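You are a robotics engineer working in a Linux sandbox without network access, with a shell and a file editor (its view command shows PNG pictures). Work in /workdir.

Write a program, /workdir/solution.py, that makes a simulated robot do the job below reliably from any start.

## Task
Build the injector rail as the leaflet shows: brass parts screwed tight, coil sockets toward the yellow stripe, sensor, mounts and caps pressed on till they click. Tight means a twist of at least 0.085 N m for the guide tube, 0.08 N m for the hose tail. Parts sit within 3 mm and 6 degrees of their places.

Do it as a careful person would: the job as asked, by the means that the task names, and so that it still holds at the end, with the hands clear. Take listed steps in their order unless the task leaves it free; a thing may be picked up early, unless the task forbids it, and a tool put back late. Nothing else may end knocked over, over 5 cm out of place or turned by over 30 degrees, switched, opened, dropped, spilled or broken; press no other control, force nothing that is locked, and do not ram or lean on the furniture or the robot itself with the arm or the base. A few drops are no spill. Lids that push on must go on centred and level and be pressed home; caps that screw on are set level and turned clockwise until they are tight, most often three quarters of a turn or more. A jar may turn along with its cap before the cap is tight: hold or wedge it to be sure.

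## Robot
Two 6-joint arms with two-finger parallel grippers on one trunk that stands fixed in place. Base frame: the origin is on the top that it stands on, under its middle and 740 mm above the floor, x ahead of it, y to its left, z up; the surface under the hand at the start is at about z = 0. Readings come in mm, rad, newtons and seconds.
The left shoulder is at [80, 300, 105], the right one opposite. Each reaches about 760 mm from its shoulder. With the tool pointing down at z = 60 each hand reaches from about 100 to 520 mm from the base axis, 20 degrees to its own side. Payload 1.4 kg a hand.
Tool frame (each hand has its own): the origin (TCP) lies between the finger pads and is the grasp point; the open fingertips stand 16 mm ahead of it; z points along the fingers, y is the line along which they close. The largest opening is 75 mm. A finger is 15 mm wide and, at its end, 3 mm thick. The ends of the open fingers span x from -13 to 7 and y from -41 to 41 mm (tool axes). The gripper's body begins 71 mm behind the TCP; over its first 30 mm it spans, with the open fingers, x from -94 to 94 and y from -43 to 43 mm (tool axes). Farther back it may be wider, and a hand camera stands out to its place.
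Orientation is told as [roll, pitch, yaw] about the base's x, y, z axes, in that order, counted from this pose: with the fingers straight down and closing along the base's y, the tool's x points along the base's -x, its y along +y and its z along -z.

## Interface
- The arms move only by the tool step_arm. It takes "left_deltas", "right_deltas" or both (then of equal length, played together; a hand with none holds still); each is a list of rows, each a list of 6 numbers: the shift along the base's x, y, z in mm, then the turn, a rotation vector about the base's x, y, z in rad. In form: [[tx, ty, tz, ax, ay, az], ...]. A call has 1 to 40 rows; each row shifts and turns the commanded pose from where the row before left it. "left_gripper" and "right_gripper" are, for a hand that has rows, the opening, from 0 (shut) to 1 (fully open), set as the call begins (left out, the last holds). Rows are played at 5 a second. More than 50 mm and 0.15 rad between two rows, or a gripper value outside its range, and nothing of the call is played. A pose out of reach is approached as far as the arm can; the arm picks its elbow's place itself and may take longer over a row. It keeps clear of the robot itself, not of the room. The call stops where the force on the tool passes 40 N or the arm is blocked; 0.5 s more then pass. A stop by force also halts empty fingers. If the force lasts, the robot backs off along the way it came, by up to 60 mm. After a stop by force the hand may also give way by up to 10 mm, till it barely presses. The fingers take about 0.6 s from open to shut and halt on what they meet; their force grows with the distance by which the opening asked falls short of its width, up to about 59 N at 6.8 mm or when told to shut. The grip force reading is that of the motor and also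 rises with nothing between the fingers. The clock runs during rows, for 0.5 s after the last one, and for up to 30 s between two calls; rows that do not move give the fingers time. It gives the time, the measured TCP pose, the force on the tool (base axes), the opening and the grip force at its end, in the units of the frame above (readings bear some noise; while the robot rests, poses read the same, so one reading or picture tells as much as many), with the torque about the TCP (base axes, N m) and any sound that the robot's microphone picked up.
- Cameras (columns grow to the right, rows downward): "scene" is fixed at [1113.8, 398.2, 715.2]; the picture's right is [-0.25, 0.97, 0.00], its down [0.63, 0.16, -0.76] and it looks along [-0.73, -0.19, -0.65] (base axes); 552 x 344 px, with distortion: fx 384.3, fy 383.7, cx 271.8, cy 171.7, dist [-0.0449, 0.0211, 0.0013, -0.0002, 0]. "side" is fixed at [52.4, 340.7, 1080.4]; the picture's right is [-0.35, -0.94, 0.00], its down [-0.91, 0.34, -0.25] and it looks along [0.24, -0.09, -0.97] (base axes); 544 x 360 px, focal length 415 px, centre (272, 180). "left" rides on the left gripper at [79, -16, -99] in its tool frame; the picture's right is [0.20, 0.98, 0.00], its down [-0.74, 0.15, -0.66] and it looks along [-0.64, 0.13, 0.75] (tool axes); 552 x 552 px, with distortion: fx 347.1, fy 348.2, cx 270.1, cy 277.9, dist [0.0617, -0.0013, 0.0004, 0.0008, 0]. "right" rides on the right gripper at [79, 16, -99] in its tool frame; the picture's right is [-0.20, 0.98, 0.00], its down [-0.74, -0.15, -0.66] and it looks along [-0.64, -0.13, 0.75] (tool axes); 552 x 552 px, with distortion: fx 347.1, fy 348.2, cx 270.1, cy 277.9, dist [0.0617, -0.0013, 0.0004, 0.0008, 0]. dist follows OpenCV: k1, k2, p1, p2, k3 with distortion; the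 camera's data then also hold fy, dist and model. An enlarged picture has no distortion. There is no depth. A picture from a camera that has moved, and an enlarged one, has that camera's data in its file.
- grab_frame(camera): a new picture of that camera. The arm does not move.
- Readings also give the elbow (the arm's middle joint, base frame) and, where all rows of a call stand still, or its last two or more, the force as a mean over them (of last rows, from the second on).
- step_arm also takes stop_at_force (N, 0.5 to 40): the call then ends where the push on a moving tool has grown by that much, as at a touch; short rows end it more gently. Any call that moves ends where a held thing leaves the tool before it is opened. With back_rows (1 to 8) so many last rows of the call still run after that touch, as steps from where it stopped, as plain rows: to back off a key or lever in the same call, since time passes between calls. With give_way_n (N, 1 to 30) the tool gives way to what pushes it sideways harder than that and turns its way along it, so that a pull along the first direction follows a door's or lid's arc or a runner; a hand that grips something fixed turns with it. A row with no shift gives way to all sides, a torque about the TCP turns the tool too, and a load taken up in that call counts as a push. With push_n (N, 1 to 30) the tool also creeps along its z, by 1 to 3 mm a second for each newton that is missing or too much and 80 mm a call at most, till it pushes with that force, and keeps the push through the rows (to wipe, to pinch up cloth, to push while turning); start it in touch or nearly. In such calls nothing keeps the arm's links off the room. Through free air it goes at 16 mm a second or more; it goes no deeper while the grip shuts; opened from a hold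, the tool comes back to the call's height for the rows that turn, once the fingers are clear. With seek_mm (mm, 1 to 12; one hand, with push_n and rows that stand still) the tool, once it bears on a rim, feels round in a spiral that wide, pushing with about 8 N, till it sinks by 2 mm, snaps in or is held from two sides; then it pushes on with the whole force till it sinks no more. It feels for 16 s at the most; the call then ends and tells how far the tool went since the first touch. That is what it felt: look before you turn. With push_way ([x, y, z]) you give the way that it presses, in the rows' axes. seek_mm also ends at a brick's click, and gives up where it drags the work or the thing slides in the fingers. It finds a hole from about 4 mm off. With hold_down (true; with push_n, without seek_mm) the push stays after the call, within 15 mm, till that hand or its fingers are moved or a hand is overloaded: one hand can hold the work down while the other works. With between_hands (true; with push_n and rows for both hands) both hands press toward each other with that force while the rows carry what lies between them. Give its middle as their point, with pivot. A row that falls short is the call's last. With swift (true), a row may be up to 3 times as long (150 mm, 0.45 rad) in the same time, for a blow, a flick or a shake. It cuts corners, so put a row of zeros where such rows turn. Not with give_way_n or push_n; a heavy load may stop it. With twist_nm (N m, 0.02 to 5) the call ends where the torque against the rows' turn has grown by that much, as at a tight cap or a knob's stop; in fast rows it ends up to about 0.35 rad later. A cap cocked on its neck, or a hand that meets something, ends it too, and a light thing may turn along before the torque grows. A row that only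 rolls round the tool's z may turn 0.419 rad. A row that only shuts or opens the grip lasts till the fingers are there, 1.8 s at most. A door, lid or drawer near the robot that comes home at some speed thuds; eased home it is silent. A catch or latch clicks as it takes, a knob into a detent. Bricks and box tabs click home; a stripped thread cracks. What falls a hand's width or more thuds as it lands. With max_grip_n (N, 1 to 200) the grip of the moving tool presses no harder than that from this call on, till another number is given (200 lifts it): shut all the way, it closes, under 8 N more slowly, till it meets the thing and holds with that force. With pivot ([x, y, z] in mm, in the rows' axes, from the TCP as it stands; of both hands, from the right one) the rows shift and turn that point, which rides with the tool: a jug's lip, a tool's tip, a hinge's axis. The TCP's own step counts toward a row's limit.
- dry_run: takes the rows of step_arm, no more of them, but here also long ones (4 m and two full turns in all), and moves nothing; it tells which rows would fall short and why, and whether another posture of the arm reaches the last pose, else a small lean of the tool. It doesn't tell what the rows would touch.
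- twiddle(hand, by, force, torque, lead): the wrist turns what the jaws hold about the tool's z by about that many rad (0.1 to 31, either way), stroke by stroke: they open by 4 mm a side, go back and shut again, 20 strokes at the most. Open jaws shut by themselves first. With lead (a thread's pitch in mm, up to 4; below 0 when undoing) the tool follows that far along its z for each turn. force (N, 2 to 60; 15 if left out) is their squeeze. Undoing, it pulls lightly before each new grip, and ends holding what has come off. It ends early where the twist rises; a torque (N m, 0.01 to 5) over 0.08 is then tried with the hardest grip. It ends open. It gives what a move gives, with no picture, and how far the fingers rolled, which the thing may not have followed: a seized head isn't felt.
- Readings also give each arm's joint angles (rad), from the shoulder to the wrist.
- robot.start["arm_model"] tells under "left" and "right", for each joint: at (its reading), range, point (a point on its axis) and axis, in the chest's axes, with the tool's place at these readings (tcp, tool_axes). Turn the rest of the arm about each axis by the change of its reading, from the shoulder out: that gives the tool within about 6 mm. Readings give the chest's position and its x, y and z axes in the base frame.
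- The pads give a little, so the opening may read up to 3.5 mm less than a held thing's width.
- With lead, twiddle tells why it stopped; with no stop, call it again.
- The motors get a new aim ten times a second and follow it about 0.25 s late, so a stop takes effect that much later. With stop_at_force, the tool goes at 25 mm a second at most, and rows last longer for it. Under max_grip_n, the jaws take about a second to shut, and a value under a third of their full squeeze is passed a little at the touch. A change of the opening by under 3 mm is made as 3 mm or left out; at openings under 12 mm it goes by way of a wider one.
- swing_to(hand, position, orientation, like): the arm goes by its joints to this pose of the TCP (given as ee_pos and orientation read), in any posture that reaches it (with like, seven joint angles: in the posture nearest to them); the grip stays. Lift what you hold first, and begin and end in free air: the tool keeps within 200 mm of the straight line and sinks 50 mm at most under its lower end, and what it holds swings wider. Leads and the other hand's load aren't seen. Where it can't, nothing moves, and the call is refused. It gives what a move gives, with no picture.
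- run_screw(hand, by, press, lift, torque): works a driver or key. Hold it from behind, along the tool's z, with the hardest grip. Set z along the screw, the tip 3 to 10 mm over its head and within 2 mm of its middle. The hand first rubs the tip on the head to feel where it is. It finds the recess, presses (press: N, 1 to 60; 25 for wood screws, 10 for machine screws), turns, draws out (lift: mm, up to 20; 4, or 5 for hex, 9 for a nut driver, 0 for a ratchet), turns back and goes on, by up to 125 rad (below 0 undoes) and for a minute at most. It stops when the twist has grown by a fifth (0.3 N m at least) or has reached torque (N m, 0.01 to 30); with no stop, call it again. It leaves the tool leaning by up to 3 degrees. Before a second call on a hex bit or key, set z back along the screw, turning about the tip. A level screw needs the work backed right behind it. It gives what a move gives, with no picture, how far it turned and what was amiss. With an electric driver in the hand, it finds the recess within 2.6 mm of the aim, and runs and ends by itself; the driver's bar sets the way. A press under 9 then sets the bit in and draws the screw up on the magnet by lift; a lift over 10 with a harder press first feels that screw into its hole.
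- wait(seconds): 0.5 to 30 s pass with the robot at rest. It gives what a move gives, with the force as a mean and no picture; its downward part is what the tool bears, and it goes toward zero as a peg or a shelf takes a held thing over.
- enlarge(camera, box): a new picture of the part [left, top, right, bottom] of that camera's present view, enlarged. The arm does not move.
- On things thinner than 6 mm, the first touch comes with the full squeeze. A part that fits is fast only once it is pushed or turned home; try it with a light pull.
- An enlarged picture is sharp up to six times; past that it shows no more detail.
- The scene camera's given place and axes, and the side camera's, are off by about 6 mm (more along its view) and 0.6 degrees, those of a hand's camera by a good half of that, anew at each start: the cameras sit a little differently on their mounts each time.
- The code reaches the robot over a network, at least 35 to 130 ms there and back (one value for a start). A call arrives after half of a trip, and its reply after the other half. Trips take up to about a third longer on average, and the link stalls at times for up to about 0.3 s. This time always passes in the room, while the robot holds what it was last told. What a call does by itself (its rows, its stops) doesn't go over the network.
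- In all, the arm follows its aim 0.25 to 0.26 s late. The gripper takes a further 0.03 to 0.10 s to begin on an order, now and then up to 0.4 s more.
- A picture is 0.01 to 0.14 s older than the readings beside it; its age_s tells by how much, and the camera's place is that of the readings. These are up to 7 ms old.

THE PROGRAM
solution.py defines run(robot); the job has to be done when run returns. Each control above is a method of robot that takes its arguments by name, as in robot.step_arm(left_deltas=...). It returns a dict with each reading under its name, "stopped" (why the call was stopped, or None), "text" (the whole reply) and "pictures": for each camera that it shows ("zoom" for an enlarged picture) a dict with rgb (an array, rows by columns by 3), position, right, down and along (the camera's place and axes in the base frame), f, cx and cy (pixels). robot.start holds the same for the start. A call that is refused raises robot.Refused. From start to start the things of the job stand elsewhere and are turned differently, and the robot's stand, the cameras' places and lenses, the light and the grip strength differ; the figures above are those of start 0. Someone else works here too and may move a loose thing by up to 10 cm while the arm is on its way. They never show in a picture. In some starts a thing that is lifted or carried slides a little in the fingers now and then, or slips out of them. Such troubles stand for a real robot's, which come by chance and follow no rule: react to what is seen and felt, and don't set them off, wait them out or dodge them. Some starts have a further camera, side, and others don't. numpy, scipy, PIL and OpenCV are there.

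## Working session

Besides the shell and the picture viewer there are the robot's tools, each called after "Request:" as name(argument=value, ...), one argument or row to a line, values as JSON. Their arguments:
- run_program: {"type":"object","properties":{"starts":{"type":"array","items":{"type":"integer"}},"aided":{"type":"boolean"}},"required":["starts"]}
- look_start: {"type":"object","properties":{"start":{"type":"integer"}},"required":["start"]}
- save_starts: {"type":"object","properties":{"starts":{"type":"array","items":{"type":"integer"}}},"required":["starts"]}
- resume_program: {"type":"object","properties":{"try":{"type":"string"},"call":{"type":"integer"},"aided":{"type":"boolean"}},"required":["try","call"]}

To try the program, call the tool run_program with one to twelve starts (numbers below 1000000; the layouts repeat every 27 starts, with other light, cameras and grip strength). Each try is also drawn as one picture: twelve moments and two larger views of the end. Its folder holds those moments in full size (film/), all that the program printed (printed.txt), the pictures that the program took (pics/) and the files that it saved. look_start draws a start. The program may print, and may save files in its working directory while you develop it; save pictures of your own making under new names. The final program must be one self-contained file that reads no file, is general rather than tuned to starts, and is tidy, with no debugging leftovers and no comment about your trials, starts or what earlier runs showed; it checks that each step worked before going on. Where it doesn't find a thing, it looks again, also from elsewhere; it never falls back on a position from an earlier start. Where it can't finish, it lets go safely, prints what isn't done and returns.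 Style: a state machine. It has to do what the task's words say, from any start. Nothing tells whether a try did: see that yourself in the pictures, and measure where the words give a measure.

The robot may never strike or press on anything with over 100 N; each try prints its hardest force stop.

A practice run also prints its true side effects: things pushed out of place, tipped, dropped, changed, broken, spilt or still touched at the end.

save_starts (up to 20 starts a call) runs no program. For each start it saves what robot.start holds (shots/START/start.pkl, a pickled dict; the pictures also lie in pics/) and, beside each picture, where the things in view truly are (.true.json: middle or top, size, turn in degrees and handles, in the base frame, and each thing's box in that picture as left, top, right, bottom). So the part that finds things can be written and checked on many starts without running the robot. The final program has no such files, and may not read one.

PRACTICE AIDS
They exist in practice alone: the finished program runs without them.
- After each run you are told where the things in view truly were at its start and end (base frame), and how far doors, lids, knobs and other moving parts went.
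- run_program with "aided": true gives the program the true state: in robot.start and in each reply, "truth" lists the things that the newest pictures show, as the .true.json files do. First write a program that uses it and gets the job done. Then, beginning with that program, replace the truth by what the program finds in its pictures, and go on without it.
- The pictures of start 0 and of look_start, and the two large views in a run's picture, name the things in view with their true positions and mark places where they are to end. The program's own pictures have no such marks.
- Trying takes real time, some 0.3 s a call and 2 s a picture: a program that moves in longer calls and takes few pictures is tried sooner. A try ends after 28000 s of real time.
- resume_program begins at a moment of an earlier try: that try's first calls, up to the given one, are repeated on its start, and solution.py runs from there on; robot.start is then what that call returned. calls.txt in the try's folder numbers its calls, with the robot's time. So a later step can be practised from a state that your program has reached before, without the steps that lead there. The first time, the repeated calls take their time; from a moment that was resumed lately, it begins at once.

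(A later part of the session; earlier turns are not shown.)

```bash
cd /workdir && cat src/g_bench.py src/h_plan.py src/i_eyes.py
```

```text
# --------------------------------------------------------------------- bench

BENCH_HALF_WIDTH = 520.0
FLOORS = {"brass": 0.1, "blue": 0.12, "green": 0.1, "orange": 0.04, "black": 0.25, "steel": 0.012}
LEAST_SCORE = {"brass": 0.4, "blue": 0.4, "green": 0.35, "orange": 0.35, "black": 0.45, "steel": 0.3}


class Bench:
    """What is known to be where, in the rail's frame."""

    def __init__(self, calibration, arms):
        self.calibration, self.arms = calibration, arms
        self.slots, self.parts, self.leaflet = assembly(), [], None

    def fitted(self):
        return [(slot.kind.model, slot.pose) for slot in self.slots if slot.filled]

    def fixtures(self):
        return [(RAIL, np.eye(4)), (HOLDER, np.eye(4)), *self.fitted()]

    def robot_blocks(self):
        stand = self.calibration.stand()
        uprights = [(0, 0, 30, 1200), (0, 0, 55, 45)] + [(*arm_base(hand)[:2], 48, 140) for hand in HANDS]
        return [block(stand, (x, x), (y, y), (0, top), radius) for x, y, radius, top in uprights]

    def arm_balls(self, arm):
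        balls = np.concatenate([link_balls(arm.q, arm.hand), [(*apply(forward(arm.q, arm.hand), (-20, 0, -70)), 110)]])
        return np.column_stack([apply(arm.base, balls[:, :3]), balls[:, 3]])

    def tall_blocks(self, arm):
        """The robot, the leaflet and the neighbours' benches."""
        blocks = self.robot_blocks()
        for other in self.arms:
            if other is not arm:
                blocks += [pillar(x, y, r, z + r, z - r) for x, y, z, r in self.arm_balls(other)]
        if self.leaflet is None:
            blocks.append(block(np.eye(4), (170, 500), (-330, 330), (0, 280)))
        else:
            blocks.append(block(self.leaflet @ pose(ry(27 * DEG)), (-3, 40), (-218, 218), (0, 300)))
            blocks.append(block(self.leaflet, (75, 200), (-218, 218), (0, 150)))
            blocks.append(block(self.leaflet, (30, 200), (-218, 218), (0, 60)))
        for side in (1, -1):
            beyond = sorted((side * BENCH_HALF_WIDTH, side * 1200))
            blocks += [block(np.eye(4), (-150, 0), beyond, (0, 90)), block(np.eye(4), (0, 500), beyond, (0, 290))]
        return blocks

    def blocks(self, arm, without=()):
        things = self.fixtures() + [(part.kind.model, part.pose) for part in self.parts if part not in without]
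        return self.tall_blocks(arm) + [b for model, T in things for b in blocks_of(model, T)]

    def prepare(self, view):
        """Gives a view its camera's pose, and marks where it shows the open table."""
        view.camera = self.calibration.camera(view)
        things = [(RAIL, np.eye(4)), *self.fitted()] + ([] if self.leaflet is None else [(LEAFLET, self.leaflet)])
        solids = [apply(T, corners) for model, T in things for corners in model.corners]
        for T, half, radius in self.robot_blocks():
            solids.append(apply(inv(T), rod("", radius, -half[2], half[2], sides=12)[1]))
        view.open = view.valid & ~view.cover(solids, inv(view.camera), round(view.f / 170))
        return view

    def detect(self, views):
        """The parts that some views show."""
        plan, found = Plan(views), []
        for paint, floor in FLOORS.items():
            for x, y in plan.peaks(paint, floor)[:60]:
                point = np.array([x, y, 0.0])
                taken = any(norm(part.centre[:2] - point[:2]) < part.kind.radius + 11 for part in found)
                on_holder = distances(blocks_of(HOLDER, np.eye(4)), point[None])[0] < 5
                if abs(y) > BENCH_HALF_WIDTH - 15 or taken or on_holder and paint in ("steel", "black"):
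                    continue
                part = identify(views, point, paint)
                if part and part.score > LEAST_SCORE[paint] and not any(overlap(part, other) for other in found):
                    found.append(part)
        return found

    def update(self, views):
        """Takes in what some views show: parts that have come, moved or gone."""
        found = self.detect(views)
        for part in self.parts:
            if not any(overlap(part, other) for other in found):
                again = identify(views, part.place[:3, 3], part.kind.paint)
                if again is None or again.score > LEAST_SCORE[part.kind.paint] / 2:
                    found.append(part)
        self.parts = found

    def forget(self, part):
        self.parts = [other for other in self.parts if other is not part]

    def free_spots(self, arms, toward, without):
        """A few places on the table with room around them, in easy reach of some arms, the best first."""
        points = np.array([(x, y, 2.0) for x in range(-240, 241, 20) for y in range(-420, 421, 20)])
        plates = [block(arm.base @ shift(*arm_base(arm.hand)[:2]), (-40, 40), (-105, 105), (0, 4)) for arm in self.arms]
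        room = distances(self.blocks(arms[0], without), points)
        score = np.minimum(room, 85) - np.linalg.norm(points[:, :2] - toward[:2], axis=1) / 14
        score[(room < 35) | (distances(plates, points) < 30)] = -np.inf
        for arm in arms:
            reach = np.linalg.norm(points[:, :2] - arm.shoulder[:2], axis=1)
            score -= np.maximum(np.abs(reach - 310) - 70, 0) * 0.7
        spots = []
        while len(spots) < 7 and score.max() > -100:
            spots.append(points[score.argmax(), :2])
            score[np.linalg.norm(points[:, :2] - spots[-1], axis=1) < 75] = -np.inf
        return spots


def overlap(a, b):
    reach = [part.kind.radius + (10 if part.kind is COIL else 2) for part in (a, b)]
    return norm(a.centre[:2] - b.centre[:2]) < (sum(reach) if a.kind.paint != b.kind.paint else 2 * min(reach) - 4)


# ------------------------------------------------------------------ planning

TIP_CORNERS = np.array([(x, y, 16.0) for x in (-4.8, 4.8) for y in (-1, 1)])
TIP_CLEARANCE, PAD = 2.5, 8.0
PICK_HOVER, SEAT_HOVER, LET_GO = 38.0, 6.0, 7.0


class Grasp:
    """A way to take a part. tool: the tool's pose in the part's place; held: the part's pose in the tool's frame.

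    A true grasp closes squarely across the part's axis; the others only serve to move the part as it rests.
    """

    def __init__(self, kind, stance, cost, R, height, skew=0.0):
        self.cost, self.skew, rest = cost, skew, kind.stances[stance]
        self.width = 2 * kind.radius / math.cos(skew) + 16 * abs(math.tan(skew))
        T = pose(R, apply(rest, (0, 0, height))) @ shift(z=-PAD)
        lowest = apply(T, TIP_CORNERS * [1, self.width / 2 + 7, 1])[:, 2].min()
        self.lift = max(0.0, TIP_CLEARANCE - lowest) / -R[2, 2]
        self.tool = T @ shift(z=-self.lift)
        self.held = inv(self.tool) @ rest
        self.square = abs(R[2, 1]) < 0.01 and not skew
        self.tilt = math.atan2(-self.held[0, 2], -self.held[2, 2])


def grasps_for(kind, stance):
    """The ways to take a part in some stance, the best first. A positive tilt brings the camera down."""
    grasps = []
    if stance == "lying":
        for spin, tilt, lean, skew, k in itertools.product(
                (0, 180), (48, 44, 38, 30, 20, 10, 0, -15, -30), (0, 10, -10, 20, -20),
                (0, 15, -15, 30, -30, 45, -45), range(len(kind.grips))):
            if not (k and (lean or skew)):
                R = rx(lean * DEG) @ rz((spin + skew) * DEG) @ ry(-tilt * DEG) @ DOWN
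                cost = abs(tilt) / 15 + abs(lean) / 4 + (skew / 12) ** 2 + k / 2
                height = kind.grips[k] if kind.length > 30 or abs(tilt) > 35 else kind.grips[k] - 4
                grasps.append(Grasp(kind, stance, cost, R, height, skew * DEG))
        grasps = [grasp for grasp in grasps if grasp.lift < 11]
    else:
        heights = kind.grips if stance == "upright" else [kind.length - h for h in kind.grips]
        for spin, tilt, k in itertools.product(range(0, 360, 15), (0, 10, 20, 30, 38, 45, 50, 55, -15, -30, -38),
                                               range(len(heights))):
            if kind is not COIL or abs(math.cos(spin * DEG)) > 0.9:
                R = rz(spin * DEG) @ ry(-tilt * DEG) @ DOWN
                grasps.append(Grasp(kind, stance, abs(tilt) / 5 + k, R, heights[k]))
    return sorted(grasps, key=lambda grasp: grasp.cost)


GRASPS = {(kind, stance): grasps_for(kind, stance) for kind in KINDS for stance in kind.stances}


class Move:
    """Taking a part with one arm and putting it down again. into: the slot, or else result: the part afterwards."""

    def __init__(self, arm, grasp, opening, cost):
        self.arm, self.grasp, self.opening, self.cost = arm, grasp, opening, cost
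        self.goal = self.into = self.result = None

    def ending(self, goal, cost, into=None, result=None):
        move = Move(self.arm, self.grasp, self.opening, self.cost + cost)
        move.goal, move.into, move.result = goal, into, result
        return move


def resting(kind, T):
    """A part's pose moved up or down until the part touches the table."""
    return shift(z=-apply(T, kind.model.points)[:, 2].min()) @ T


class Planner:
    """Finds the next move that brings a part toward its slot. margin: the least clearance from other things."""

    def __init__(self, bench, arms, part, slot, margin):
        self.bench, self.arms, self.slot, self.margin, self.kind = bench, arms, slot, margin, part.kind
        self.part, self.spaces, self.known_picks, self.known_seatings = part, {}, {}, {}
        self.blocks = {arm: bench.blocks(arm, [part]) for arm in arms}
        self.to_base = {arm: inv(arm.base) for arm in arms}
        self.states = None

    def price(self, arm, T, width, rise, on_table=True):
        """What it costs to be at a pose and to come and go straight up; None where that can't be done."""
        postures = []
        for height in (0, rise):
            postures.append(inverse(self.to_base[arm] @ shift(z=height) @ T, arm.hand))
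            if joint_room(postures[-1]) < 0.03 or arm.room_at(postures[-1]) < 0.06:
                return None
        if (arm, width) not in self.spaces:
            self.spaces[arm, width] = Space(arm, self.blocks[arm], width)
        room = self.spaces[arm, width].room(postures[0], on_table)
        if room < self.margin or self.spaces[arm, width].room(postures[1]) < self.margin:
            return None
        return max(0.0, 10 - room) / 2 + max(0.0, 0.25 - min(map(arm.room_at, postures))) * 10

    def picks(self, part):
        if part not in self.known_picks:
            found = []
            for arm, grasp in itertools.product(self.arms, GRASPS[part.kind, part.stance]):
                if grasp.square or sum(move.arm is arm and not move.grasp.square for move in found) < 20:
                    for extra, cost in ((18, 0), (11, 1.5)):
                        opening = round(grasp.width + extra)
                        price = self.price(arm, part.place @ grasp.tool, opening, PICK_HOVER)
                        if price is not None:
                            found.append(Move(arm, grasp, opening, grasp.cost + price + cost))
                            break
            self.known_picks[part] = sorted(found, key=lambda move: move.cost)
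        return self.known_picks[part]

    def seating(self, arm, held):
        """The best (cost, tool pose) that puts a held part home, or None."""
        key = (arm, *held[:3, 2:].round().ravel(), *held[:3, 0].round(1) * (self.kind is COIL))
        if key not in self.known_seatings:
            options, rise = [], self.slot.entry + 2 * SEAT_HOVER - self.slot.pose[2, 3] + 10
            for spin in [0] if self.kind is COIL else range(0, 360, 10):
                T = self.slot.pose @ pose(rz(spin * DEG)) @ inv(held)
                price = self.price(arm, T, 2 * self.kind.radius + LET_GO, rise, False)
                if price is not None:
                    options.append((price + abs(arm.solve(T)[5]) / 2, T))
            self.known_seatings[key] = min(options, key=lambda option: option[0], default=None)
        return self.known_seatings[key]

    def insertion(self, part):
        moves = []
        for pick in self.picks(part):
            low, high = (-63, -38) if self.kind is SENSOR else (-1, 31)
            if pick.grasp.square and low * DEG < pick.grasp.tilt < high * DEG:
                if moves and pick.cost > min(move.cost for move in moves):
                    break
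                option = self.seating(pick.arm, pick.grasp.held)
                if option:
                    moves.append(pick.ending(option[1], option[0], into=self.slot))
        return min(moves, key=lambda move: move.cost, default=None)

    def endings(self, part, pick, stance):
        """Tool poses, in the frame of the new place, that leave the part in some stance; with their costs."""
        grasp, rest = pick.grasp, self.kind.stances[stance]
        if stance == part.stance:
            return [(0.0, shift(z=0.5) @ grasp.tool)]
        options = []
        for side, lean in itertools.product((1, -1), (0, 4, 8, 12, -4, -8, -12)) if grasp.square else ():
            spin = math.atan2(grasp.held[1, 0], grasp.held[1, 1]) + (side < 0) * math.pi
            T = resting(self.kind, pose(ry(lean * DEG)) @ rest @ pose(rz(spin))) @ inv(grasp.held)
            balls = tool_balls(pick.arm.hand, grasp.width + LET_GO)
            if T[2, 2] < 0 and (apply(T, balls[:, :3])[:, 2] - balls[:, 3]).min() > TIP_CLEARANCE:
                options.append((abs(lean) / 2, T))
        return sorted(options, key=lambda option: option[0])[:4]

    def transfer(self, part, result):
        """The best move that leaves a part as result; round parts that stand may end turned any way."""
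        any_way = result.stance != "lying" and self.kind is not COIL
        best = None
        for pick in self.picks(part)[:60]:
            for cost, T in self.endings(part, pick, result.stance):
                for spin in range(0, 360, 15) if any_way else [0]:
                    if best and pick.cost + cost >= best.cost:
                        break
                    goal = result.place @ pose(rz(spin * DEG)) @ T
                    price = self.price(pick.arm, goal, pick.opening, PICK_HOVER)
                    if price is not None and (best is None or pick.cost + cost + price < best.cost):
                        best = pick.ending(goal, cost + price, result=result)
        return best

    def stopovers(self):
        """Places and stances in which the part might be put down on its way."""
        if self.states is None:
            target = self.slot.pose[:3, 3]
            groups = [[min(self.arms, key=lambda arm: norm(arm.shoulder - target))]]
            groups += [self.arms] if len(self.arms) > 1 else []
            self.states = []
            for stance, group in itertools.product(("upright", "lying", "inverted"), groups):
                if stance in self.kind.stances and (stance != "inverted" or self.part.stance == stance):
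                    for spot in self.bench.free_spots(group, target, [self.part]):
                        out = math.atan2(*(spot - group[0].shoulder[:2])[::-1])
                        turns = (90, -90, 135, -135, 180) if stance == "lying" else (0, 90, 180, -90)[:1 + 3 * (self.kind is COIL)]
                        self.states += [Part(self.kind, stance, flat(*spot, out + a * DEG)) for a in turns]
        return self.states

    def search(self, part, depth):
        if depth == 0:
            return self.insertion(part)
        moves = []
        for result in self.stopovers() if self.picks(part) else ():
            if result is not part and (depth > 1 or result.stance == next(iter(self.final_stances()))):
                move = self.transfer(part, result)
                then = move and self.search(result, depth - 1)
                if then:
                    move.cost += then.cost + 6
                    moves.append(move)
                    if len(moves) > 2 or part is not self.part:
                        break
        return min(moves, key=lambda move: move.cost, default=None)

    def final_stances(self):
        return ["lying" if self.kind is SENSOR else "upright"]

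    def next_move(self):
        best = None
        for depth in range(4):
            move = self.search(self.part, depth)
            if move and (best is None or move.cost < best.cost):
                best = move
            if best and best.cost < 10 * (depth + 1):
                break
        return best


# ------------------------------------------------------------------- looking

BLANKET = block(np.eye(4), (-900, 900), (-900, 900), (0, 30))
SURVEY_SWINGS = {"left": np.arange(-1.0, 1.9, 0.4), "right": np.arange(1.0, -1.1, -0.4)}
HELD_SPREAD = spread((1.0, 0.5, 0.8), (0.7, 1.5, 1.0))
SLIPPED_SPREAD = spread((4.0, 0.7, 5.0), (1.0, 12.0, 2.0))


def survey_posture(hand, swing):
    return np.array([swing, -0.1, 1.45, 1.45, -0.45 * SIDE[hand], 1.57 * SIDE[hand]])


def park_posture(hand):
    return np.array([0.5 * SIDE[hand], -0.6, 1.9, 1.45, 0, 0])


class Eyes:
    """Takes the hand cameras where they can see, and measures things in their pictures."""

    def __init__(self, bench):
        self.bench, self.calibration = bench, bench.calibration

    def travel(self, arm, q, width=None, load=()):
        space = Space(arm, self.bench.blocks(arm) + [BLANKET], max(arm.width, width or 0), load)
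        route = space.route(arm.q, q)
        if route is None:
            raise Trouble("no clear way for the arm")
        arm.parked = False
        stopped = arm.follow(route, width).get("stopped")
        if stopped:
            raise Trouble("the arm was stopped: " + stopped)

    def view(self, arm, picture, masked=True):
        view = View(picture, arm.hand, arm.read_q, arm.width, arm.table)
        if masked:
            view.hide_hand(self.calibration.mount(arm.hand), 4)
        view.camera = self.calibration.camera(view)
        return view

    def zoom(self, arm, point, span, masked=True):
        """An enlarged view of a ball around a point."""
        lens = arm.robot.start["pictures"][arm.hand]
        place = apply(inv(arm.pose @ self.calibration.mount(arm.hand)), point)
        size = np.array(lens["rgb"].shape[1::-1])
        half = int(np.clip(span * lens["f"] / place[2], size[0] / 11, size.min() / 2))
        centre = np.clip(place[:2] / place[2] * lens["f"] + [lens["cx"], lens["cy"]], half, size - half).astype(int)
        return self.view(arm, arm.picture([int(x) for x in (*(centre - half), *(centre + half))]), masked)

    def look(self, arm, others=()):
        """A view of the bench, and the rail's fit in it if it shows. others: (model, pose) of more things."""
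        view = self.view(arm, arm.picture())
        things = [(model, inv(view.camera) @ T) for model, T in [*self.bench.fitted(), *others]]
        fit = sight_rail(view, self.calibration, things)
        return self.bench.prepare(view), fit

    def viewpoints(self, arm, point, ranges):
        """Postures that show a point in the free half of the picture: (posture, angle from above, range)."""
        blocks, mount = self.bench.blocks(arm), self.calibration.mount(arm.hand)
        space, tall = Space(arm, blocks + [BLANKET], arm.width), self.bench.tall_blocks(arm)
        out = math.atan2(*(point - arm.shoulder)[1::-1])
        for tilt, lean, roll, distance in itertools.product((-20, -5, 10, 25, 40), (0, 22, -22, 44, -44),
                                                            (0, 35, -35, 70, -70, 105, -105), ranges):
            R = rz(out) @ ry(-tilt * DEG) @ rx(lean * DEG) @ rz(roll * DEG) @ DOWN
            ray = R @ mount[:3, :3] @ [0, -0.33, 0.944]
            q = arm.solve(pose(R, point - ray * distance - R @ mount[:3, 3]), 0.08) if ray[2] < -0.5 else None
            sight = point - np.outer(np.arange(30, distance, 20), ray)
            if q is not None and distances(tall, sight).min() > 15 and space.room(q) > 18:
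                yield q, math.acos(-ray[2]), distance

    def go_and_look(self, arm, point, slant=32 * DEG, avoid=()):
        """Looks at a point from nearby, at about some angle from above, and not from postures already used."""
        def cost(option):
            q, angle_from_above, distance = option
            used = sum(max(0.0, 1 - norm(q - other)) for other in avoid)
            return abs(angle_from_above - slant) * 4 + distance / 120 + norm(q - arm.q) / 2 + used * 6
        for ranges in ((210, 270), (340, 420, 500)):
            for q, _, _ in sorted(self.viewpoints(arm, point, ranges), key=cost)[:4]:
                if Space(arm, self.bench.blocks(arm) + [BLANKET], arm.width).route(arm.q, q):
                    self.travel(arm, q)
                    return self.look(arm)
        raise Trouble("no place to look from")

    def survey(self, arm):
        """Views of the table all around an arm, from high up."""
        shots, swings = [], SURVEY_SWINGS[arm.hand]
        for swing in swings if abs(arm.q[0] - swings[0]) < abs(arm.q[0] - swings[-1]) else swings[::-1]:
            if arm.calibrated and not shots:
                self.travel(arm, survey_posture(arm.hand, swing), 0)
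            arm.parked = False
            arm.follow([arm.q, survey_posture(arm.hand, swing)], 0)
            shots.append((arm.picture(), arm.read_q, arm.width))
        if arm.table is None:
            arm.table = table_colour([picture for picture, _, _ in shots])
        views = [View(picture, arm.hand, q, width, arm.table) for picture, q, width in shots]
        for view in views:
            view.hide_hand(self.calibration.mount(arm.hand), 6)
        return views

    def calibrate(self, arm, count=9):
        """Looks at the rail from postures that differ as much as they can. Gives the views."""
        options = [q for y in (-70, 70) for q, slant, _ in self.viewpoints(arm, np.array([0, y, 20]), (200, 290, 380))]
        chosen, views, fits = [arm.q], [], 0
        while options and len(chosen) <= count:
            chosen.append(max(options, key=lambda q: min(norm((q - c) * [1, 1, 1, 1, 1, 0.6]) for c in chosen)))
        todo = chosen[1:]
        while todo:
            q = todo.pop(int(np.argmin([norm(q - arm.q) for q in todo])))
            if Space(arm, self.bench.blocks(arm) + [BLANKET], arm.width).route(arm.q, q):
                self.travel(arm, q)
                view, fit = self.look(arm)
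                views.append(view)
                fits += fit is not None
        arm.calibrated = fits >= 4
        return views

    def loose_part(self, arm, part):
        """Measures a part that should be under the hand; None if it isn't there."""
        view = self.zoom(arm, part.centre, 48)
        others = [(model, inv(view.camera) @ T) for model, T in self.bench.fixtures()]
        turned = part.stance == "lying" or part.kind is COIL
        yaws = heading(part.place) + np.arange(-24, 25, 8) * DEG if turned else None
        found = refine(view, Patch(view, part.place[:3, 3], 16).match(part.kind, part.stance, yaws), others)
        return found if found.score > 0.4 else None

    def held_part(self, arm, kind, held, view=None):
        """Measures a part's pose in the tool's frame, from where it should be; None if it isn't seen there."""
        if view is None:
            view = self.zoom(arm, apply(arm.pose @ held, (0, 0, kind.length / 2)), 36, masked=False)
        view.valid, to_camera, A = view.inside, inv(self.calibration.mount(arm.hand)), adjoint(inv(held))
        hand = [(Model([("unsure", corners) for corners in hand_solids(2 * kind.radius)], spacing=500), to_camera)]
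        fits = [Fit(view, kind.model, to_camera @ held, A @ covariance @ A.T, reach * view.f / 130, hand)
                for covariance, reach in ((HELD_SPREAD, 2.0), (SLIPPED_SPREAD, 7.0))]
        fit = fits[1] if fits[1].support > fits[0].support + 0.08 else fits[0]
        return inv(to_camera) @ fit.pose if fit.support > 0.35 else None

    def seated_part(self, view, camera, slot):
        """Measures the part in a slot: its pose in the slot's frame and the share of its outline found."""
        things = [(model, inv(camera) @ T) for model, T in self.bench.fixtures() if T is not slot.pose]
        best = None
        for height in np.arange(0, min(slot.entry - slot.pose[2, 3] + 2, 14), 3.0):
            for yaw in np.arange(0, 60, 15) * DEG if slot.fastening == "screw" else [0.0]:
                T = inv(camera) @ slot.pose @ pose(rz(yaw), (0, 0, height))
                fit = Fit(view, slot.kind.model, T, spread((0.5, 0.5, 3), (1.5, 1.5, 8)),
                          2.5 * view.f / norm(T[:3, 3]), things)
                if best is None or fit.support > best.support:
                    best = fit
        return inv(slot.pose) @ camera @ best.pose, best.support
```

```bash
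cd /workdir && cat src/j_job.py dev/hooks.py dev/x1.py dev/L.py dev/plan1.py
```

```text
# ------------------------------------------------------------------- the job

class Job:
    """The state machine. Each state is a method that returns the next state."""

    def __init__(self, robot):
        self.calibration = Calibration(robot.start)
        self.arms = [Arm(robot, hand, self.calibration) for hand in HANDS]
        self.bench = Bench(self.calibration, self.arms)
        self.eyes = Eyes(self.bench)
        self.slot = self.part = self.move = self.held = None
        self.offset = np.eye(4)

    def run(self):
        state = self.start
        while state:
            try:
                state = state()
            except Trouble as trouble:
                print("Trouble:", trouble)
                state = self.recover

    def use(self, arm):
        for other in self.arms:
            if other is not arm and not other.parked:
                self.eyes.travel(other, park_posture(other.hand))
                other.parked = True
        self.arm = arm
        return arm

    def start(self):
        for arm in self.arms:
            arm.follow([arm.q, np.array([arm.q[0], -0.1, 1.45, 1.45, 0, 0])], 0)
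        self.arms[1].follow([self.arms[1].q, park_posture("right")])
        self.arms[1].parked = True
        views = self.eyes.survey(self.arm)
        if not find_rail(views, self.calibration):
            return None
        self.bench.leaflet = Plan([self.bench.prepare(view) for view in views]).leaflet()
        views += self.eyes.calibrate(self.arm)
        self.bench.leaflet = None
        self.bench.leaflet = Plan([self.bench.prepare(view) for view in views]).leaflet()
        self.bench.update([self.bench.prepare(view) for view in views])
        return self.choose_slot

    def choose_slot(self):
        self.slot = next((slot for slot in self.bench.slots if not slot.done and slot.failures < 4), None)
        return self.slot and self.find

    def find(self):
        parts = [part for part in self.bench.parts if part.kind is self.slot.kind]
        if not parts:
            raise Trouble("no " + self.slot.kind.name + " in sight")
        part = max(parts, key=lambda part: part.score - norm(part.centre - self.arm.shoulder) / 3000)
        view, _ = self.eyes.go_and_look(self.arm, part.centre)
        self.bench.forget(part)
        self.bench.update([view])
        self.part = next((other for other in self.bench.parts if other.kind is part.kind
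                          and norm(other.centre - part.centre) < 25), None)
        return self.plan if self.part else self.find

    def plan(self):
        arms = [arm for arm in self.arms if arm.calibrated]
        for margin in (4.0, 1.5):
            self.move = Planner(self.bench, arms, self.part, self.slot, margin).next_move()
            if self.move:
                return self.pick
        self.bench.forget(self.part)
        raise Trouble("no way to take the " + self.part.kind.name)

    def pick(self):
        arm, grasp, kind = self.use(self.move.arm), self.move.grasp, self.part.kind
        self.eyes.travel(arm, arm.solve(shift(z=PICK_HOVER) @ self.part.place @ grasp.tool, 0), self.move.opening)
        found = self.eyes.loose_part(arm, self.part)
        if found is None:
            return self.find
        place = found.place if found.stance == "lying" or kind is COIL else pose(self.part.place[:3, :3], found.place[:3, 3])
        T = place @ grasp.tool
        arm.slide(shift(z=PICK_HOVER - 10) @ T)
        arm.settle(shift(z=PICK_HOVER - 10) @ T, 2.0, tries=2)
        arm.slide(T, 8)
        arm.settle(T, 1.0, tries=3)
        held = inv(arm.pose) @ place @ kind.stances[found.stance]
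        arm.grip(0)
        self.bench.forget(self.part)
        self.held = centred(kind, held)
        arm.slide(shift(z=PICK_HOVER) @ T, 10)
        if arm.width < 2 * kind.radius - 5:
            self.held = None
            self.bench.parts.append(self.part)
            raise Trouble("missed the " + kind.name)
        held = self.eyes.held_part(arm, kind, self.held)
        self.held = self.held if held is None else held
        return self.align if self.move.into else self.set_down

    def set_down(self):
        arm, kind, move = self.arm, self.part.kind, self.move
        T = move.goal
        if move.result.stance != self.part.stance:
            T = resting(kind, T @ move.grasp.held) @ inv(self.held)
        self.eyes.travel(arm, arm.solve(shift(z=PICK_HOVER) @ T, 0), load=load_balls(kind, self.held))
        arm.slide(shift(z=6) @ T, 10)
        arm.slide(T, 3)
        arm.settle(T, 1.0, tries=2)
        arm.grip(move.opening)
        self.held = None
        self.bench.parts.append(move.result)
        self.part = move.result
        arm.slide(shift(z=PICK_HOVER) @ T, 10)
        return self.find

    def tool_for(self, height):
        """The tool's pose that holds the part over its slot with its foot at some height."""
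        now = self.offset @ self.arm.pose @ self.held
        yaw = heading(self.slot.pose if self.slot.kind is COIL else now)
        return inv(self.offset) @ pose(rz(yaw), (*self.slot.pose[:2, 3], height)) @ inv(self.held)

    def foot(self):
        return (self.offset @ self.arm.pose @ self.held)[:3, 3]

    def align(self):
        arm, slot, kind = self.arm, self.slot, self.slot.kind
        hover = slot.entry + SEAT_HOVER
        T = shift(z=hover + SEAT_HOVER + 4 - slot.pose[2, 3]) @ self.move.goal @ self.move.grasp.held @ inv(self.held)
        self.eyes.travel(arm, arm.solve(T, 0), load=load_balls(kind, self.held))
        self.offset = np.eye(4)
        arm.slide(self.tool_for(hover), 6)
        for _ in range(4):
            view, fit = self.eyes.look(arm, [(kind.model, arm.pose @ self.held)])
            held = self.eyes.held_part(arm, kind, self.held, view)
            if fit is None or held is None:
                continue
            self.offset, self.held = inv(fit.pose) @ inv(view.camera), held
            miss = norm(self.foot()[:2] - slot.pose[:2, 3])
            T = self.tool_for(hover - 3)
            arm.slide(T, 4)
            arm.settle(T, 0.5, self.held[:3, 3], 5)
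            if miss < 2.5:
                break
        return self.insert

    def insert(self):
        arm, slot = self.arm, self.slot
        for _ in range(3):
            arm.play([arm.command] * 3, push_n=25 if slot.fastening == "press" else 6, seek_mm=4, push_way=[0, 0, -1])
            if self.foot()[2] < slot.pose[2, 3] + (6.5 if slot.fastening == "screw" else 2.5):
                break
        slot.filled = True
        return self.screw if slot.fastening == "screw" else self.let_go

    def screw(self):
        return self.let_go

    def let_go(self):
        arm = self.arm
        arm.grip(2 * self.slot.kind.radius + LET_GO)
        self.held = None
        arm.slide(shift(z=45) @ arm.pose, 8)
        return self.check

    def check(self):
        view, fit = self.eyes.look(self.arm)
        camera = view.camera if fit is None else inv(fit.pose)
        T, support = self.eyes.seated_part(view, camera, self.slot)
        self.slot.done = True
        return self.choose_slot

    def recover(self):
        self.slot.failures += 1
        self.arm.grip(40)
        self.held = None
        self.arm.slide(shift(z=40) @ self.arm.pose)
        return self.choose_slot


def centred(kind, held):
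    """A part's pose in the tool's frame after the closing fingers have centred and squared it."""
    axis = held[:3, 2]
    point = apply(held, (0, 0, -(held[:3, 3] - [0, 0, PAD]) @ axis))
    square = turn(np.cross(axis, axis * [1, 0, 1] / norm(axis * [1, 0, 1])))
    return pose(square, point * [1, 0, 1]) @ shift(*-point) @ held


def run(robot):
    Job(robot).run()


# ---- development hooks
import time as _time, traceback as _tb, pickle as _pk, os as _os
np.set_printoptions(precision=1,suppress=True,linewidth=200)
_LOG=open('log.txt','w');_T=[0.0];_IM=[];_N=[0]
def _log(*a): print('%6.1f'%_T[0],*a,file=_LOG,flush=True)
_print=print
def print(*a,**k):
    if 'file' in k: return _print(*a,**k)
    _log('PRINT',*a)
def _shot(view,fit,text,size=276):
    im=np.clip(view.rgb,0,255).astype('u1');k=1
    P=[]
    if fit is not None and hasattr(fit,'outline'):
        U=view.pixels(apply(fit.pose,fit.outline.points));lo,hi=U.min(0),U.max(0);c=(lo+hi)/2;h=max(60,(hi-lo).max()*.75);h=min(h,276);c=np.clip(c,h,552-h)
        k=size/2/h;im=cv2.warpAffine(im,np.float32([[k,0,-(c[0]-h)*k],[0,k,-(c[1]-h)*k]]),(size,size),flags=cv2.INTER_LINEAR)
        for u,e,st in zip((U-c+h)*k,fit.miss,fit.strength): cv2.circle(im,tuple(np.int32(u+.5)),1,(0,255,0) if abs(e)<max(1,view.f/500) and st>.3 else (255,0,0) if st>.3 else (255,0,255),-1)
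    else: im=cv2.resize(im,(size,size),interpolation=cv2.INTER_AREA)
    t='%d %s'%(_T[0],text);cv2.putText(im,t,(3,13),0,.42,(0,0,0),3);cv2.putText(im,t,(3,13),0,.42,(255,255,0),1)
    _os.makedirs('shots',exist_ok=True);cv2.imwrite('shot_%03d_%d_%s.jpg'%(_N[0],_T[0],text.split()[0]),im[...,::-1]);_N[0]+=1
_FITS=[];_fi=Fit.__init__
def _fit(self,view,model,*a,**k):
    _fi(self,view,model,*a,**k);self.view=view;self.model=model;_FITS.append(self);del _FITS[:-40]
Fit.__init__=_fit
def _wrap(cls,name,after):
    f=getattr(cls,name)
    def g(self,*a,**k):
        _FITS.clear();r=f(self,*a,**k);after(self,r,*a,**k);return r
    setattr(cls,name,g)
def _best(): return max(_FITS,key=lambda f:f.support)
def _ang(T): return 'p%s ax%s'%(T[:3,3],T[:3,2]*57.3)
def _lp(self,r,arm,part,*a):
    f=_best();_shot(f.view,f,'loose %.2f'%f.support);_log('  loose',part.kind.name,part.stance,'sup %.2f'%f.support,r and ('d%s z%.1f dyaw %.0f'%((r.centre-part.centre),r.place[2,3],wrap(heading(r.place)-heading(part.place))/DEG)))
_wrap(Eyes,'loose_part',_lp)
def _hp(self,r,arm,kind,held,view=None,*a,**k):
    f=_best();_shot(f.view,f,'held %.2f'%f.support);_log('  held',['%.2f'%x.support for x in _FITS],'w%.1f'%arm.width,'was',_ang(held),'now',None if r is None else _ang(r))
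_wrap(Eyes,'held_part',_hp)
def _sp(self,r,view,camera,slot,*a,**k):
    f=_best();_shot(f.view,f,'seated %.2f'%f.support);_log('  seated',slot.kind.name,_ang(r[0]),'yaw %.0f'%(heading(r[0])/DEG),'sup %.2f'%r[1])
_wrap(Eyes,'seated_part',_sp)
def _lk(self,r,*a,**k):
    f=_FITS[-1] if _FITS else None
    _log('  look','no rail' if f is None else '%s sup %.2f len %d sur %.1f'%('ok' if r[1] else 'REJ',f.support,f.length,f.surprise))
_wrap(Eyes,'look',_lk)
def _up(self,r,views):
    if len(views)>1: _log('  parts',*['%s/%s(%d,%d)%d'%(p.kind.name[:3],p.stance[0],*p.centre[:2],p.score*100) for p in self.parts])
    else: _shot(views[0],None,'inspect')
_wrap(Bench,'update',_up)
def _nm(self,r):
    _log('  plan',self.kind.name,self.part.stance,self.part.centre,'score %.2f'%self.part.score,r and '%s cost %.1f tilt %.0f skew %.0f sq %s open %d -> %s'%(r.arm.hand,r.cost,r.grasp.tilt/DEG,r.grasp.skew/DEG,r.grasp.square,r.opening,'slot' if r.into else (r.result.stance,r.result.centre)))
_wrap(Planner,'next_move',_nm)
def _st(self,r,*a,**k): _log('  settle %.1f'%r)
_wrap(Arm,'settle',_st)
class _Robot:
    def __init__(self,robot): self._r=robot;self.start=robot.start;self.Refused=robot.Refused;self.n=0;self.job=None
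    def __getattr__(self,name):
        f=getattr(self._r,name)
        def g(**k):
            r=f(**k);self.n+=1;_T[0]=r.get('t',_T[0]);j=self.job
            special={a:b for a,b in k.items() if a in('push_n','seek_mm','stop_at_force','twist_nm','by','torque','force','give_way_n')}
            if special or r.get('stopped') or r.get('sound') or 'out of reach' in r['text']:
                h=j.arm.hand;extra=[l for l in r['text'].split('\n') if not l.startswith(('t:','left_','right_','chest'))]
                _log('  #%d'%self.n,name,special,'F',np.array(r[h+'_contact_force']),'M',np.array(r[h+'_torque'])*100,'w',r[h+'_gripper_width'],'|',' '.join(extra)[:330])
            return r
        return g
_run=run
def run(robot):
    robot=_Robot(robot);job=robot.job=Job(robot);_setup(job)
    for name,f in list(vars(Job).items()):
        if name in _STATES:
            def g(self,f=f,name=name):
                _log(name.upper(),'#%d'%robot.n,self.slot and '%s %d'%(self.slot.kind.name,self.slot.pose[1,3]) if name in('find','check') else '')
                r=f(self)
                if name in('align','insert','screw') and self.held is not None: _log('  foot',self.foot()-self.slot.pose[:3,3],'ax',(self.offset@self.arm.pose@self.held)[:2,2]*57.3)
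                return r
            setattr(Job,name,g)
    try: job.run()
    except Exception: _log(_tb.format_exc());_print('CRASH',_tb.format_exc()[-300:])
    _print('t %d'%_T[0],''.join('.#'[s.done] for s in job.bench.slots),'fail',sum(s.failures for s in job.bench.slots))
_STATES={'start','find','plan','pick','set_down','align','insert','screw','let_go','check','recover','press','search','final_check','finish'}
def _setup(job): pass
def _setup(job):
    S=job.bench.slots;job.bench.slots=[S[i] for i in (1,2,5,8,10,11)]
def _screw(self):
    a=self.arm
    for k in range(3):
        a.note(a.robot.twiddle(hand=a.hand,by=6.3,lead=1.0,torque=0.12))
        _log('  z',(self.offset@a.pose@self.held)[:3,3]-self.slot.pose[:3,3],'q5 %.2f'%a.q[5])
    return self.let_go
Job.screw=_screw
import glob,pickle,time,sys,json
for _f in sorted(glob.glob('/workdir/src/[a-x]_*.py')): exec(compile(open(_f).read(),_f,'exec'))
np.set_printoptions(precision=2,suppress=True,linewidth=170)
def start_of(s): return pickle.load(open(f'/workdir/shots/{s}/start.pkl','rb'))
def load_survey(s,run=None):
    L=pickle.load(open(glob.glob(f'/workdir/runs/{run or "*"}_start{s}/log.pkl')[0],'rb'))
    if len(L[0])==3: L=[('left',l[0],None,l[2]) for l in L]
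    cal=Calibration(start_of(s));tc={h:table_colour([l[3] for l in L if l[0]==h]) for h in set(l[0] for l in L)};V=[]
    for h,r,_,p in L:
        v=View(p,h,inverse(read_pose(r,h),h),r[h+'_gripper_width'],tc[h]);v.hide_hand(cal.mount(h),6);v.r=r;V.append(v)
    return V,cal
def drawfit(v,fit,k=1,im=None):
    if im is None: im=cv2.resize(np.clip(v.rgb*(.6+.4*v.valid[...,None]),0,255),None,fx=k,fy=k,interpolation=cv2.INTER_CUBIC).clip(0,255).astype('u1')
    if fit is not None and hasattr(fit,'outline'):
        for u,e,st in zip(v.pixels(apply(fit.pose,fit.outline.points)),fit.miss,fit.strength):
            cv2.circle(im,tuple(np.int32((u+.5)*k)),1 if k>1 else 0,(0,255,0) if abs(e)<1 and st>.3 else (255,0,0) if st>.3 else (255,0,255),-1)
    return im
def sheet(ims,n,path='/tmp/a.png'):
    h=max(i.shape[0] for i in ims);w=max(i.shape[1] for i in ims)
    ims=[cv2.copyMakeBorder(i,0,h-i.shape[0],0,w-i.shape[1],0) for i in ims]
    while len(ims)%n: ims.append(ims[0]*0)
    cv2.imwrite(path,np.vstack([np.hstack(ims[i:i+n]) for i in range(0,len(ims),n)])[...,::-1])
def label(im,t):
    im=np.ascontiguousarray(im);cv2.putText(im,t,(3,13),0,.42,(0,0,0),3);cv2.putText(im,t,(3,13),0,.42,(255,255,0),1);return im
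exec(open('/workdir/dev/L.py').read())
class R: pass
def bench_of(s):
    V,cal=load_survey(s,'007');r=R();r.start=start_of(s);arms=[Arm(r,h,cal) for h in HANDS];B=Bench(cal,arms)
    for a in arms:
        T=forward(np.array([.5*SIDE[a.hand],-.6,1.9,1.45,0,0]),a.hand);M=T[:3,:3]@DOWN
        a.reading={a.hand+'_ee_pos':T[:3,3],a.hand+'_orientation':[math.atan2(M[2,1],M[2,2]),-math.asin(M[2,0]),math.atan2(M[1,0],M[0,0])]}
    V=[v for v in V if v.hand=='left'];find_rail(V,cal)
    try: L,parts=pickle.load(open(f'/tmp/b{s}.pkl','rb'));B.leaflet=L;B.parts=[Part(KINDS[k],st,p,sc) for k,st,p,sc in parts]
    except FileNotFoundError:
        B.leaflet=Plan([B.prepare(v) for v in V]).leaflet();B.update([B.prepare(v) for v in V])
        pickle.dump((B.leaflet,[(KINDS.index(p.kind),p.stance,p.place,p.score) for p in B.parts]),open(f'/tmp/b{s}.pkl','wb'))
    return B,arms
if __name__=='__main__':
  for s in map(int,sys.argv[1:]):
    B,arms=bench_of(s);out=[];t00=time.time();n=[sum(p.kind is k for p in B.parts) for k in KINDS]
    need={k:sum(x.kind is k for x in B.slots) for k in KINDS}
    B.parts=[p for k in KINDS for p in sorted([p for p in B.parts if p.kind is k],key=lambda p:-p.score)[:need[k]]]
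    for slot in B.slots:
        C=[p for p in B.parts if p.kind is slot.kind]
        if not C: out.append('none');slot.filled=True;continue
        part=C[0];t0=time.time();tx=''
        for _ in range(5):
            m=Planner(B,arms[:1],part,slot,4).next_move() or Planner(B,arms,part,slot,4).next_move() or Planner(B,arms,part,slot,1.5).next_move()
            B.forget(part)
            if not m: tx+='FAIL(r%d)'%min(norm((part.centre-a.shoulder)[:2]) for a in arms);break
            tx+=m.arm.hand[0]+('%d'%m.cost)
            if m.into: break
            part=m.result;B.parts.append(part);tx+=part.stance[0].upper()
        slot.filled=True;out.append(slot.kind.name[:2]+':'+tx+('[%ds]'%(time.time()-t0) if time.time()-t0>6 else ''))
    print(s,n,'%ds'%(time.time()-t00),*out,flush=True)
```

```bash
cd /workdir && grep -n "hose" runs/012_start9/log.txt | head -20; awk 'NR>150' runs/012_start9/log.txt | cut -c1-230 | tail -90
```

```text
160: 424.9 FIND #198 hose tail 104
163: 429.5   plan hose tail lying [-143.1  -49.4    9.6] score 0.77 left cost 16.2 tilt -58 skew 0 sq True open 30 -> ('upright', array([-140.,  220.,   20.]))
166: 438.0   loose hose tail lying sup 0.66 d[-1.2 -0.7  0.3] z0.3 dyaw 3
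177: 445.2 PRINT Trouble: missed the hose tail
179: 447.9 FIND #213 hose tail 104
182: 451.1   plan hose tail lying [-143.7  -47.2    9.6] score 0.83 left cost 16.2 tilt -58 skew 0 sq True open 30 -> ('upright', array([-140.,  220.,   20.]))
185: 455.3   loose hose tail lying sup 0.66 d[ 0.4 -2.9  1.1] z1.1 dyaw 4
196: 463.2 PRINT Trouble: missed the hose tail
198: 465.7 FIND #228 hose tail 104
201: 468.6   plan hose tail lying [-143.7  -47.1    9.6] score 0.82 left cost 16.2 tilt -58 skew 0 sq True open 30 -> ('upright', array([-220.,  120.,   20.]))
204: 472.9   loose hose tail lying sup 0.65 d[ 0.3 -3.   0.8] z0.8 dyaw 4
215: 480.9 PRINT Trouble: missed the hose tail
217: 483.6 FIND #243 hose tail 104
220: 486.5   plan hose tail lying [-143.6  -47.1    9.6] score 0.82 left cost 16.2 tilt -58 skew 0 sq True open 30 -> ('upright', array([-220.,  120.,   20.]))
223: 490.8   loose hose tail lying sup 0.65 d[ 0.4 -2.7  1.1] z1.1 dyaw 4
234: 498.9 PRINT Trouble: missed the hose tail
 404.5   settle 0.6
 404.5   foot [-0.1  0.2 13.2] ax [0.1 0.3]
 404.5 INSERT #194 
 422.0   #195 step_arm {'push_n': 25, 'seek_mm': 4} F [0.6 3.7 0.1] M [20. -2.  1.] w 16.6 | left joints allow a turn about the tool's z of: [0.698, -3.665] the left tool went since the first touch: [-0.5, 0.6, -1.3] heard: snap s
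 422.0   foot [ 0.8  2.4 -0.5] ax [-3.1 -1.9]
 422.0 LET_GO #195 
 424.9 CHECK #197 sensor -104
 424.9   look ok sup 0.77 len 309 sur 1.1
 424.9   seated sensor p[0.3 0.  2.7] ax[ 0.7  0.8 57.3] yaw 7 sup 0.88
 424.9 FIND #198 hose tail 104
 429.5   look ok sup 0.77 len 201 sur 0.8
 429.5 PLAN #200 
 429.5   plan hose tail lying [-143.1  -49.4    9.6] score 0.77 left cost 16.2 tilt -58 skew 0 sq True open 30 -> ('upright', array([-140.,  220.,   20.]))
 429.5 PICK #200 
 438.0   #201 step_arm {} F [-1.7  1.8  3.2] M [3. 4. 1.] w 29.4 | left hand out of reach, approached as far as the arm can: row 26 (row 26: the arm would meet the robot's body; short by 4.0 mm and 0.017 rad) left joints allow a t
 438.0   loose hose tail lying sup 0.66 d[-1.2 -0.7  0.3] z0.3 dyaw 3
 438.8   #203 step_arm {} F [-0.4 -0.6  0.8] M [ 3. -1.  0.] w 29.4 | left hand out of reach, approached as far as the arm can: row 1 (row 1: the arm would meet the robot's body; short by 9.0 mm and 0.035 rad) left joints allow a 
 439.6   #204 step_arm {} F [ 0.5 -0.9 -0.1] M [4. 1. 6.] w 29.4 | left hand out of reach, approached as far as the arm can: row 1 (row 1: the arm would meet the robot's body; short by 6.0 mm and 0.017 rad) left joints allow a tur
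 440.3   #205 step_arm {} F [ 0.1 -1.4  0.2] M [ 0. -3.  6.] w 29.4 | left hand out of reach, approached as far as the arm can: row 1 (row 1: the arm would meet the robot's body; short by 5.0 mm and 0.017 rad) left joints allow a 
 440.3   settle 30.0
 441.1   #206 step_arm {} F [-0.4 -1.3  0.6] M [ 8. -1.  5.] w 29.4 | left hand out of reach, approached as far as the arm can: row 1 (row 1: the arm would meet the robot's body; short by 8.0 mm and 0.017 rad) left joints allow a 
 441.8   #207 step_arm {} F [-0.3 -1.7  0.2] M [5. 1. 3.] w 29.4 | left hand out of reach, approached as far as the arm can: row 1 (row 1: the arm would meet the robot's body; short by 5.0 mm and 0.017 rad) left joints allow a tur
 442.6   #208 step_arm {} F [ 0.2  0.1 -0.7] M [7. 2. 4.] w 29.4 | left hand out of reach, approached as far as the arm can: row 1 (row 1: the arm would meet the robot's body; short by 5.0 mm and 0.017 rad) left joints allow a tur
 443.3   #209 step_arm {} F [ 0.2 -1.5  1. ] M [4. 0. 5.] w 29.4 | left hand out of reach, approached as far as the arm can: row 1 (row 1: the arm would meet the robot's body; short by 6.0 mm and 0.017 rad) left joints allow a tur
 443.3   settle 57.5
 445.2   #211 step_arm {} F [ 0.1 -0.9  0. ] M [4. 0. 1.] w 0.0 | left hand out of reach, approached as far as the arm can: row 1 (row 1: the arm would meet the robot's body; short by 9.0 mm and 0.052 rad) left joints allow a turn
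 445.2 PRINT Trouble: missed the hose tail
 445.2 RECOVER #211 
 447.9 FIND #213 hose tail 104
 451.1   look no rail
 451.1 PLAN #215 
 451.1   plan hose tail lying [-143.7  -47.2    9.6] score 0.83 left cost 16.2 tilt -58 skew 0 sq True open 30 -> ('upright', array([-140.,  220.,   20.]))
 451.1 PICK #215 
 455.3   #216 step_arm {} F [0.2 0.5 1.3] M [-4.  3. -1.] w 30.1 | left hand out of reach, approached as far as the arm can: row 10 (row 10: the arm would meet the robot's body; short by 5.0 mm and 0.105 rad) left joints allow a t
 455.3   loose hose tail lying sup 0.66 d[ 0.4 -2.9  1.1] z1.1 dyaw 4
 456.4   #218 step_arm {} F [1.4 1.  1. ] M [-5.  1.  0.] w 30.1 | left hand out of reach, approached as far as the arm can: row 2 (row 2: the arm would meet the robot's body; short by 6.0 mm and 0.07 rad) left joints allow a turn
 457.3   #219 step_arm {} F [0.8 1.  0.8] M [-3. -1.  0.] w 30.1 | left hand out of reach, approached as far as the arm can: row 2 (row 2: the arm would meet the robot's body; short by 3.0 mm and 0.035 rad) left joints allow a tur
 458.1   #220 step_arm {} F [1.5 0.5 1.1] M [-5. -1. -2.] w 30.1 | left hand out of reach, approached as far as the arm can: row 1 (row 1: the arm would meet the robot's body; short by 3.0 mm and 0.035 rad) left joints allow a tur
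 458.1   settle 12.5
 458.8   #221 step_arm {} F [1.3 1.4 0.6] M [-2.  2.  0.] w 30.1 | left hand out of reach, approached as far as the arm can: row 1 (row 1: the arm would meet the robot's body; short by 7.0 mm and 0.035 rad) left joints allow a tur
 459.6   #222 step_arm {} F [0.7 0.1 1. ] M [-5.  2. -1.] w 30.1 | left hand out of reach, approached as far as the arm can: row 1 (row 1: the arm would meet the robot's body; short by 5.0 mm and 0.017 rad) left joints allow a tur
 460.3   #223 step_arm {} F [0.8 0.7 1. ] M [-1.  1.  3.] w 30.1 | left hand out of reach, approached as far as the arm can: row 1 (row 1: the arm would meet the robot's body; short by 5.0 mm and 0.017 rad) left joints allow a tur
 461.1   #224 step_arm {} F [1.3 0.6 1.1] M [ 0. -1. -1.] w 30.1 | left hand out of reach, approached as far as the arm can: row 1 (row 1: the arm would meet the robot's body; short by 6.0 mm and 0.017 rad) left joints allow a tur
 461.1   settle 40.3
 463.2   #226 step_arm {} F [ 0.8  0.2 -0.1] M [-7. -1.  1.] w 0.0 | left hand out of reach, approached as far as the arm can: row 2 (row 2: the arm would meet the robot's body; short by 2.0 mm and 0.087 rad) left joints allow a t
 463.2 PRINT Trouble: missed the hose tail
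 463.2 RECOVER #226 
 465.7 FIND #228 hose tail 104
 468.6   look ok sup 0.87 len 116 sur 1.5
 468.6 PLAN #230 
 468.6   plan hose tail lying [-143.7  -47.1    9.6] score 0.82 left cost 16.2 tilt -58 skew 0 sq True open 30 -> ('upright', array([-220.,  120.,   20.]))
 468.6 PICK #230 
 472.9   #231 step_arm {} F [0.  0.4 1.4] M [ 3.  3. -6.] w 30.1 | left hand out of reach, approached as far as the arm can: row 10 (row 10: the arm would meet the robot's body; short by 5.0 mm and 0.105 rad) left joints allow a t
 472.9   loose hose tail lying sup 0.65 d[ 0.3 -3.   0.8] z0.8 dyaw 4
 473.7   #233 step_arm {} F [1.3 0.7 2.9] M [-1.  9. -2.] w 30.1 | left hand out of reach, approached as far as the arm can: row 1 (row 1: the arm would meet the robot's body; short by 5.0 mm and 0.052 rad) left joints allow a tur
 474.8   #234 step_arm {} F [ 0.4 -0.3  0.4] M [-6.  2. -2.] w 30.1 | left hand out of reach, approached as far as the arm can: row 2 (row 2: the arm would meet the robot's body; short by 3.0 mm and 0.035 rad) left joints allow a 
 475.8   #235 step_arm {} F [0.8 0.5 0.7] M [-6.  1. -2.] w 30.1 | left hand out of reach, approached as far as the arm can: row 2 (row 2: the arm would meet the robot's body; short by 3.0 mm and 0.035 rad) left joints allow a tur
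 475.8   settle 12.4
 476.5   #236 step_arm {} F [1.4 1.2 1.4] M [-1.  5. -3.] w 30.1 | left hand out of reach, approached as far as the arm can: row 1 (row 1: the arm would meet the robot's body; short by 7.0 mm and 0.017 rad) left joints allow a tur
 477.3   #237 step_arm {} F [0.6 0.6 1.9] M [-2.  3. -1.] w 30.1 | left hand out of reach, approached as far as the arm can: row 1 (row 1: the arm would meet the robot's body; short by 6.0 mm and 0.017 rad) left joints allow a tur
 478.0   #238 step_arm {} F [ 1.4  0.8 -0.1] M [-1.  0. -3.] w 30.1 | left hand out of reach, approached as far as the arm can: row 1 (row 1: the arm would meet the robot's body; short by 5.0 mm and 0.017 rad) left joints allow a 
 478.8   #239 step_arm {} F [0.5 0.4 0.6] M [-2.  4. -3.] w 30.1 | left hand out of reach, approached as far as the arm can: row 1 (row 1: the arm would meet the robot's body; short by 6.0 mm and 0.017 rad) left joints allow a tur
 478.8   settle 40.2
 480.9   #241 step_arm {} F [0.6 0.6 0.8] M [-4.  1. -1.] w 0.0 | left hand out of reach, approached as far as the arm can: row 2 (row 2: the arm would meet the robot's body; short by 2.0 mm and 0.07 rad) left joints allow a turn 
 480.9 PRINT Trouble: missed the hose tail
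 480.9 RECOVER #241 
 483.6 FIND #243 hose tail 104
 486.5   look ok sup 0.88 len 117 sur 1.4
 486.5 PLAN #245 
 486.5   plan hose tail lying [-143.6  -47.1    9.6] score 0.82 left cost 16.2 tilt -58 skew 0 sq True open 30 -> ('upright', array([-220.,  120.,   20.]))
 486.5 PICK #245 
 490.8   #246 step_arm {} F [ 1.  -0.6  2.4] M [-3.  3.  3.] w 30.1 | left hand out of reach, approached as far as the arm can: row 10 (row 10: the arm would meet the robot's body; short by 6.0 mm and 0.105 rad) left joints allow 
 490.8   loose hose tail lying sup 0.65 d[ 0.4 -2.7  1.1] z1.1 dyaw 4
 492.1   #248 step_arm {} F [-0.2  3.6 -2.8] M [-2. -1. -8.] w 30.1 | left hand out of reach, approached as far as the arm can: row 2 (row 2: the arm would meet the robot's body; short by 5.0 mm and 0.07 rad) left joints allow a t
 493.0   #249 step_arm {} F [1.6 1.2 0.5] M [0. 3. 1.] w 30.1 | left hand out of reach, approached as far as the arm can: row 2 (row 2: the arm would meet the robot's body; short by 3.0 mm and 0.035 rad) left joints allow a turn a
 493.8   #250 step_arm {} F [ 1.  -0.4  0.5] M [-1.  2.  1.] w 30.1 | left hand out of reach, approached as far as the arm can: row 1 (row 1: the arm would meet the robot's body; short by 3.0 mm and 0.035 rad) left joints allow a 
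 493.8   settle 11.9
 494.5   #251 step_arm {} F [0.7 0.7 0.2] M [-4.  1. -5.] w 30.1 | left hand out of reach, approached as far as the arm can: row 1 (row 1: the arm would meet the robot's body; short by 7.0 mm and 0.017 rad) left joints allow a tur
 495.3   #252 step_arm {} F [ 0.  -0.1 -0.1] M [-1. -2.  0.] w 30.1 | left hand out of reach, approached as far as the arm can: row 1 (row 1: the arm would meet the robot's body; short by 6.0 mm and 0.017 rad) left joints allow a 
 496.0   #253 step_arm {} F [ 1.4 -0.1  1. ] M [-5.  3.  0.] w 30.1 | left hand out of reach, approached as far as the arm can: row 1 (row 1: the arm would meet the robot's body; short by 6.0 mm and 0.017 rad) left joints allow a 
 496.8   #254 step_arm {} F [ 0.5 -0.2  0.3] M [-8.  0.  0.] w 30.1 | left hand out of reach, approached as far as the arm can: row 1 (row 1: the arm would meet the robot's body; short by 6.0 mm and 0.017 rad) left joints allow a 
 496.8   settle 39.8
 498.9   #256 step_arm {} F [ 1.2  3.5 -0.5] M [-2. -5. -7.] w 0.0 | left hand out of reach, approached as far as the arm can: row 2 (row 2: the arm would meet the robot's body; short by 2.0 mm and 0.07 rad) left joints allow a tu
 498.9 PRINT Trouble: missed the hose tail
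 498.9 RECOVER #256 
```

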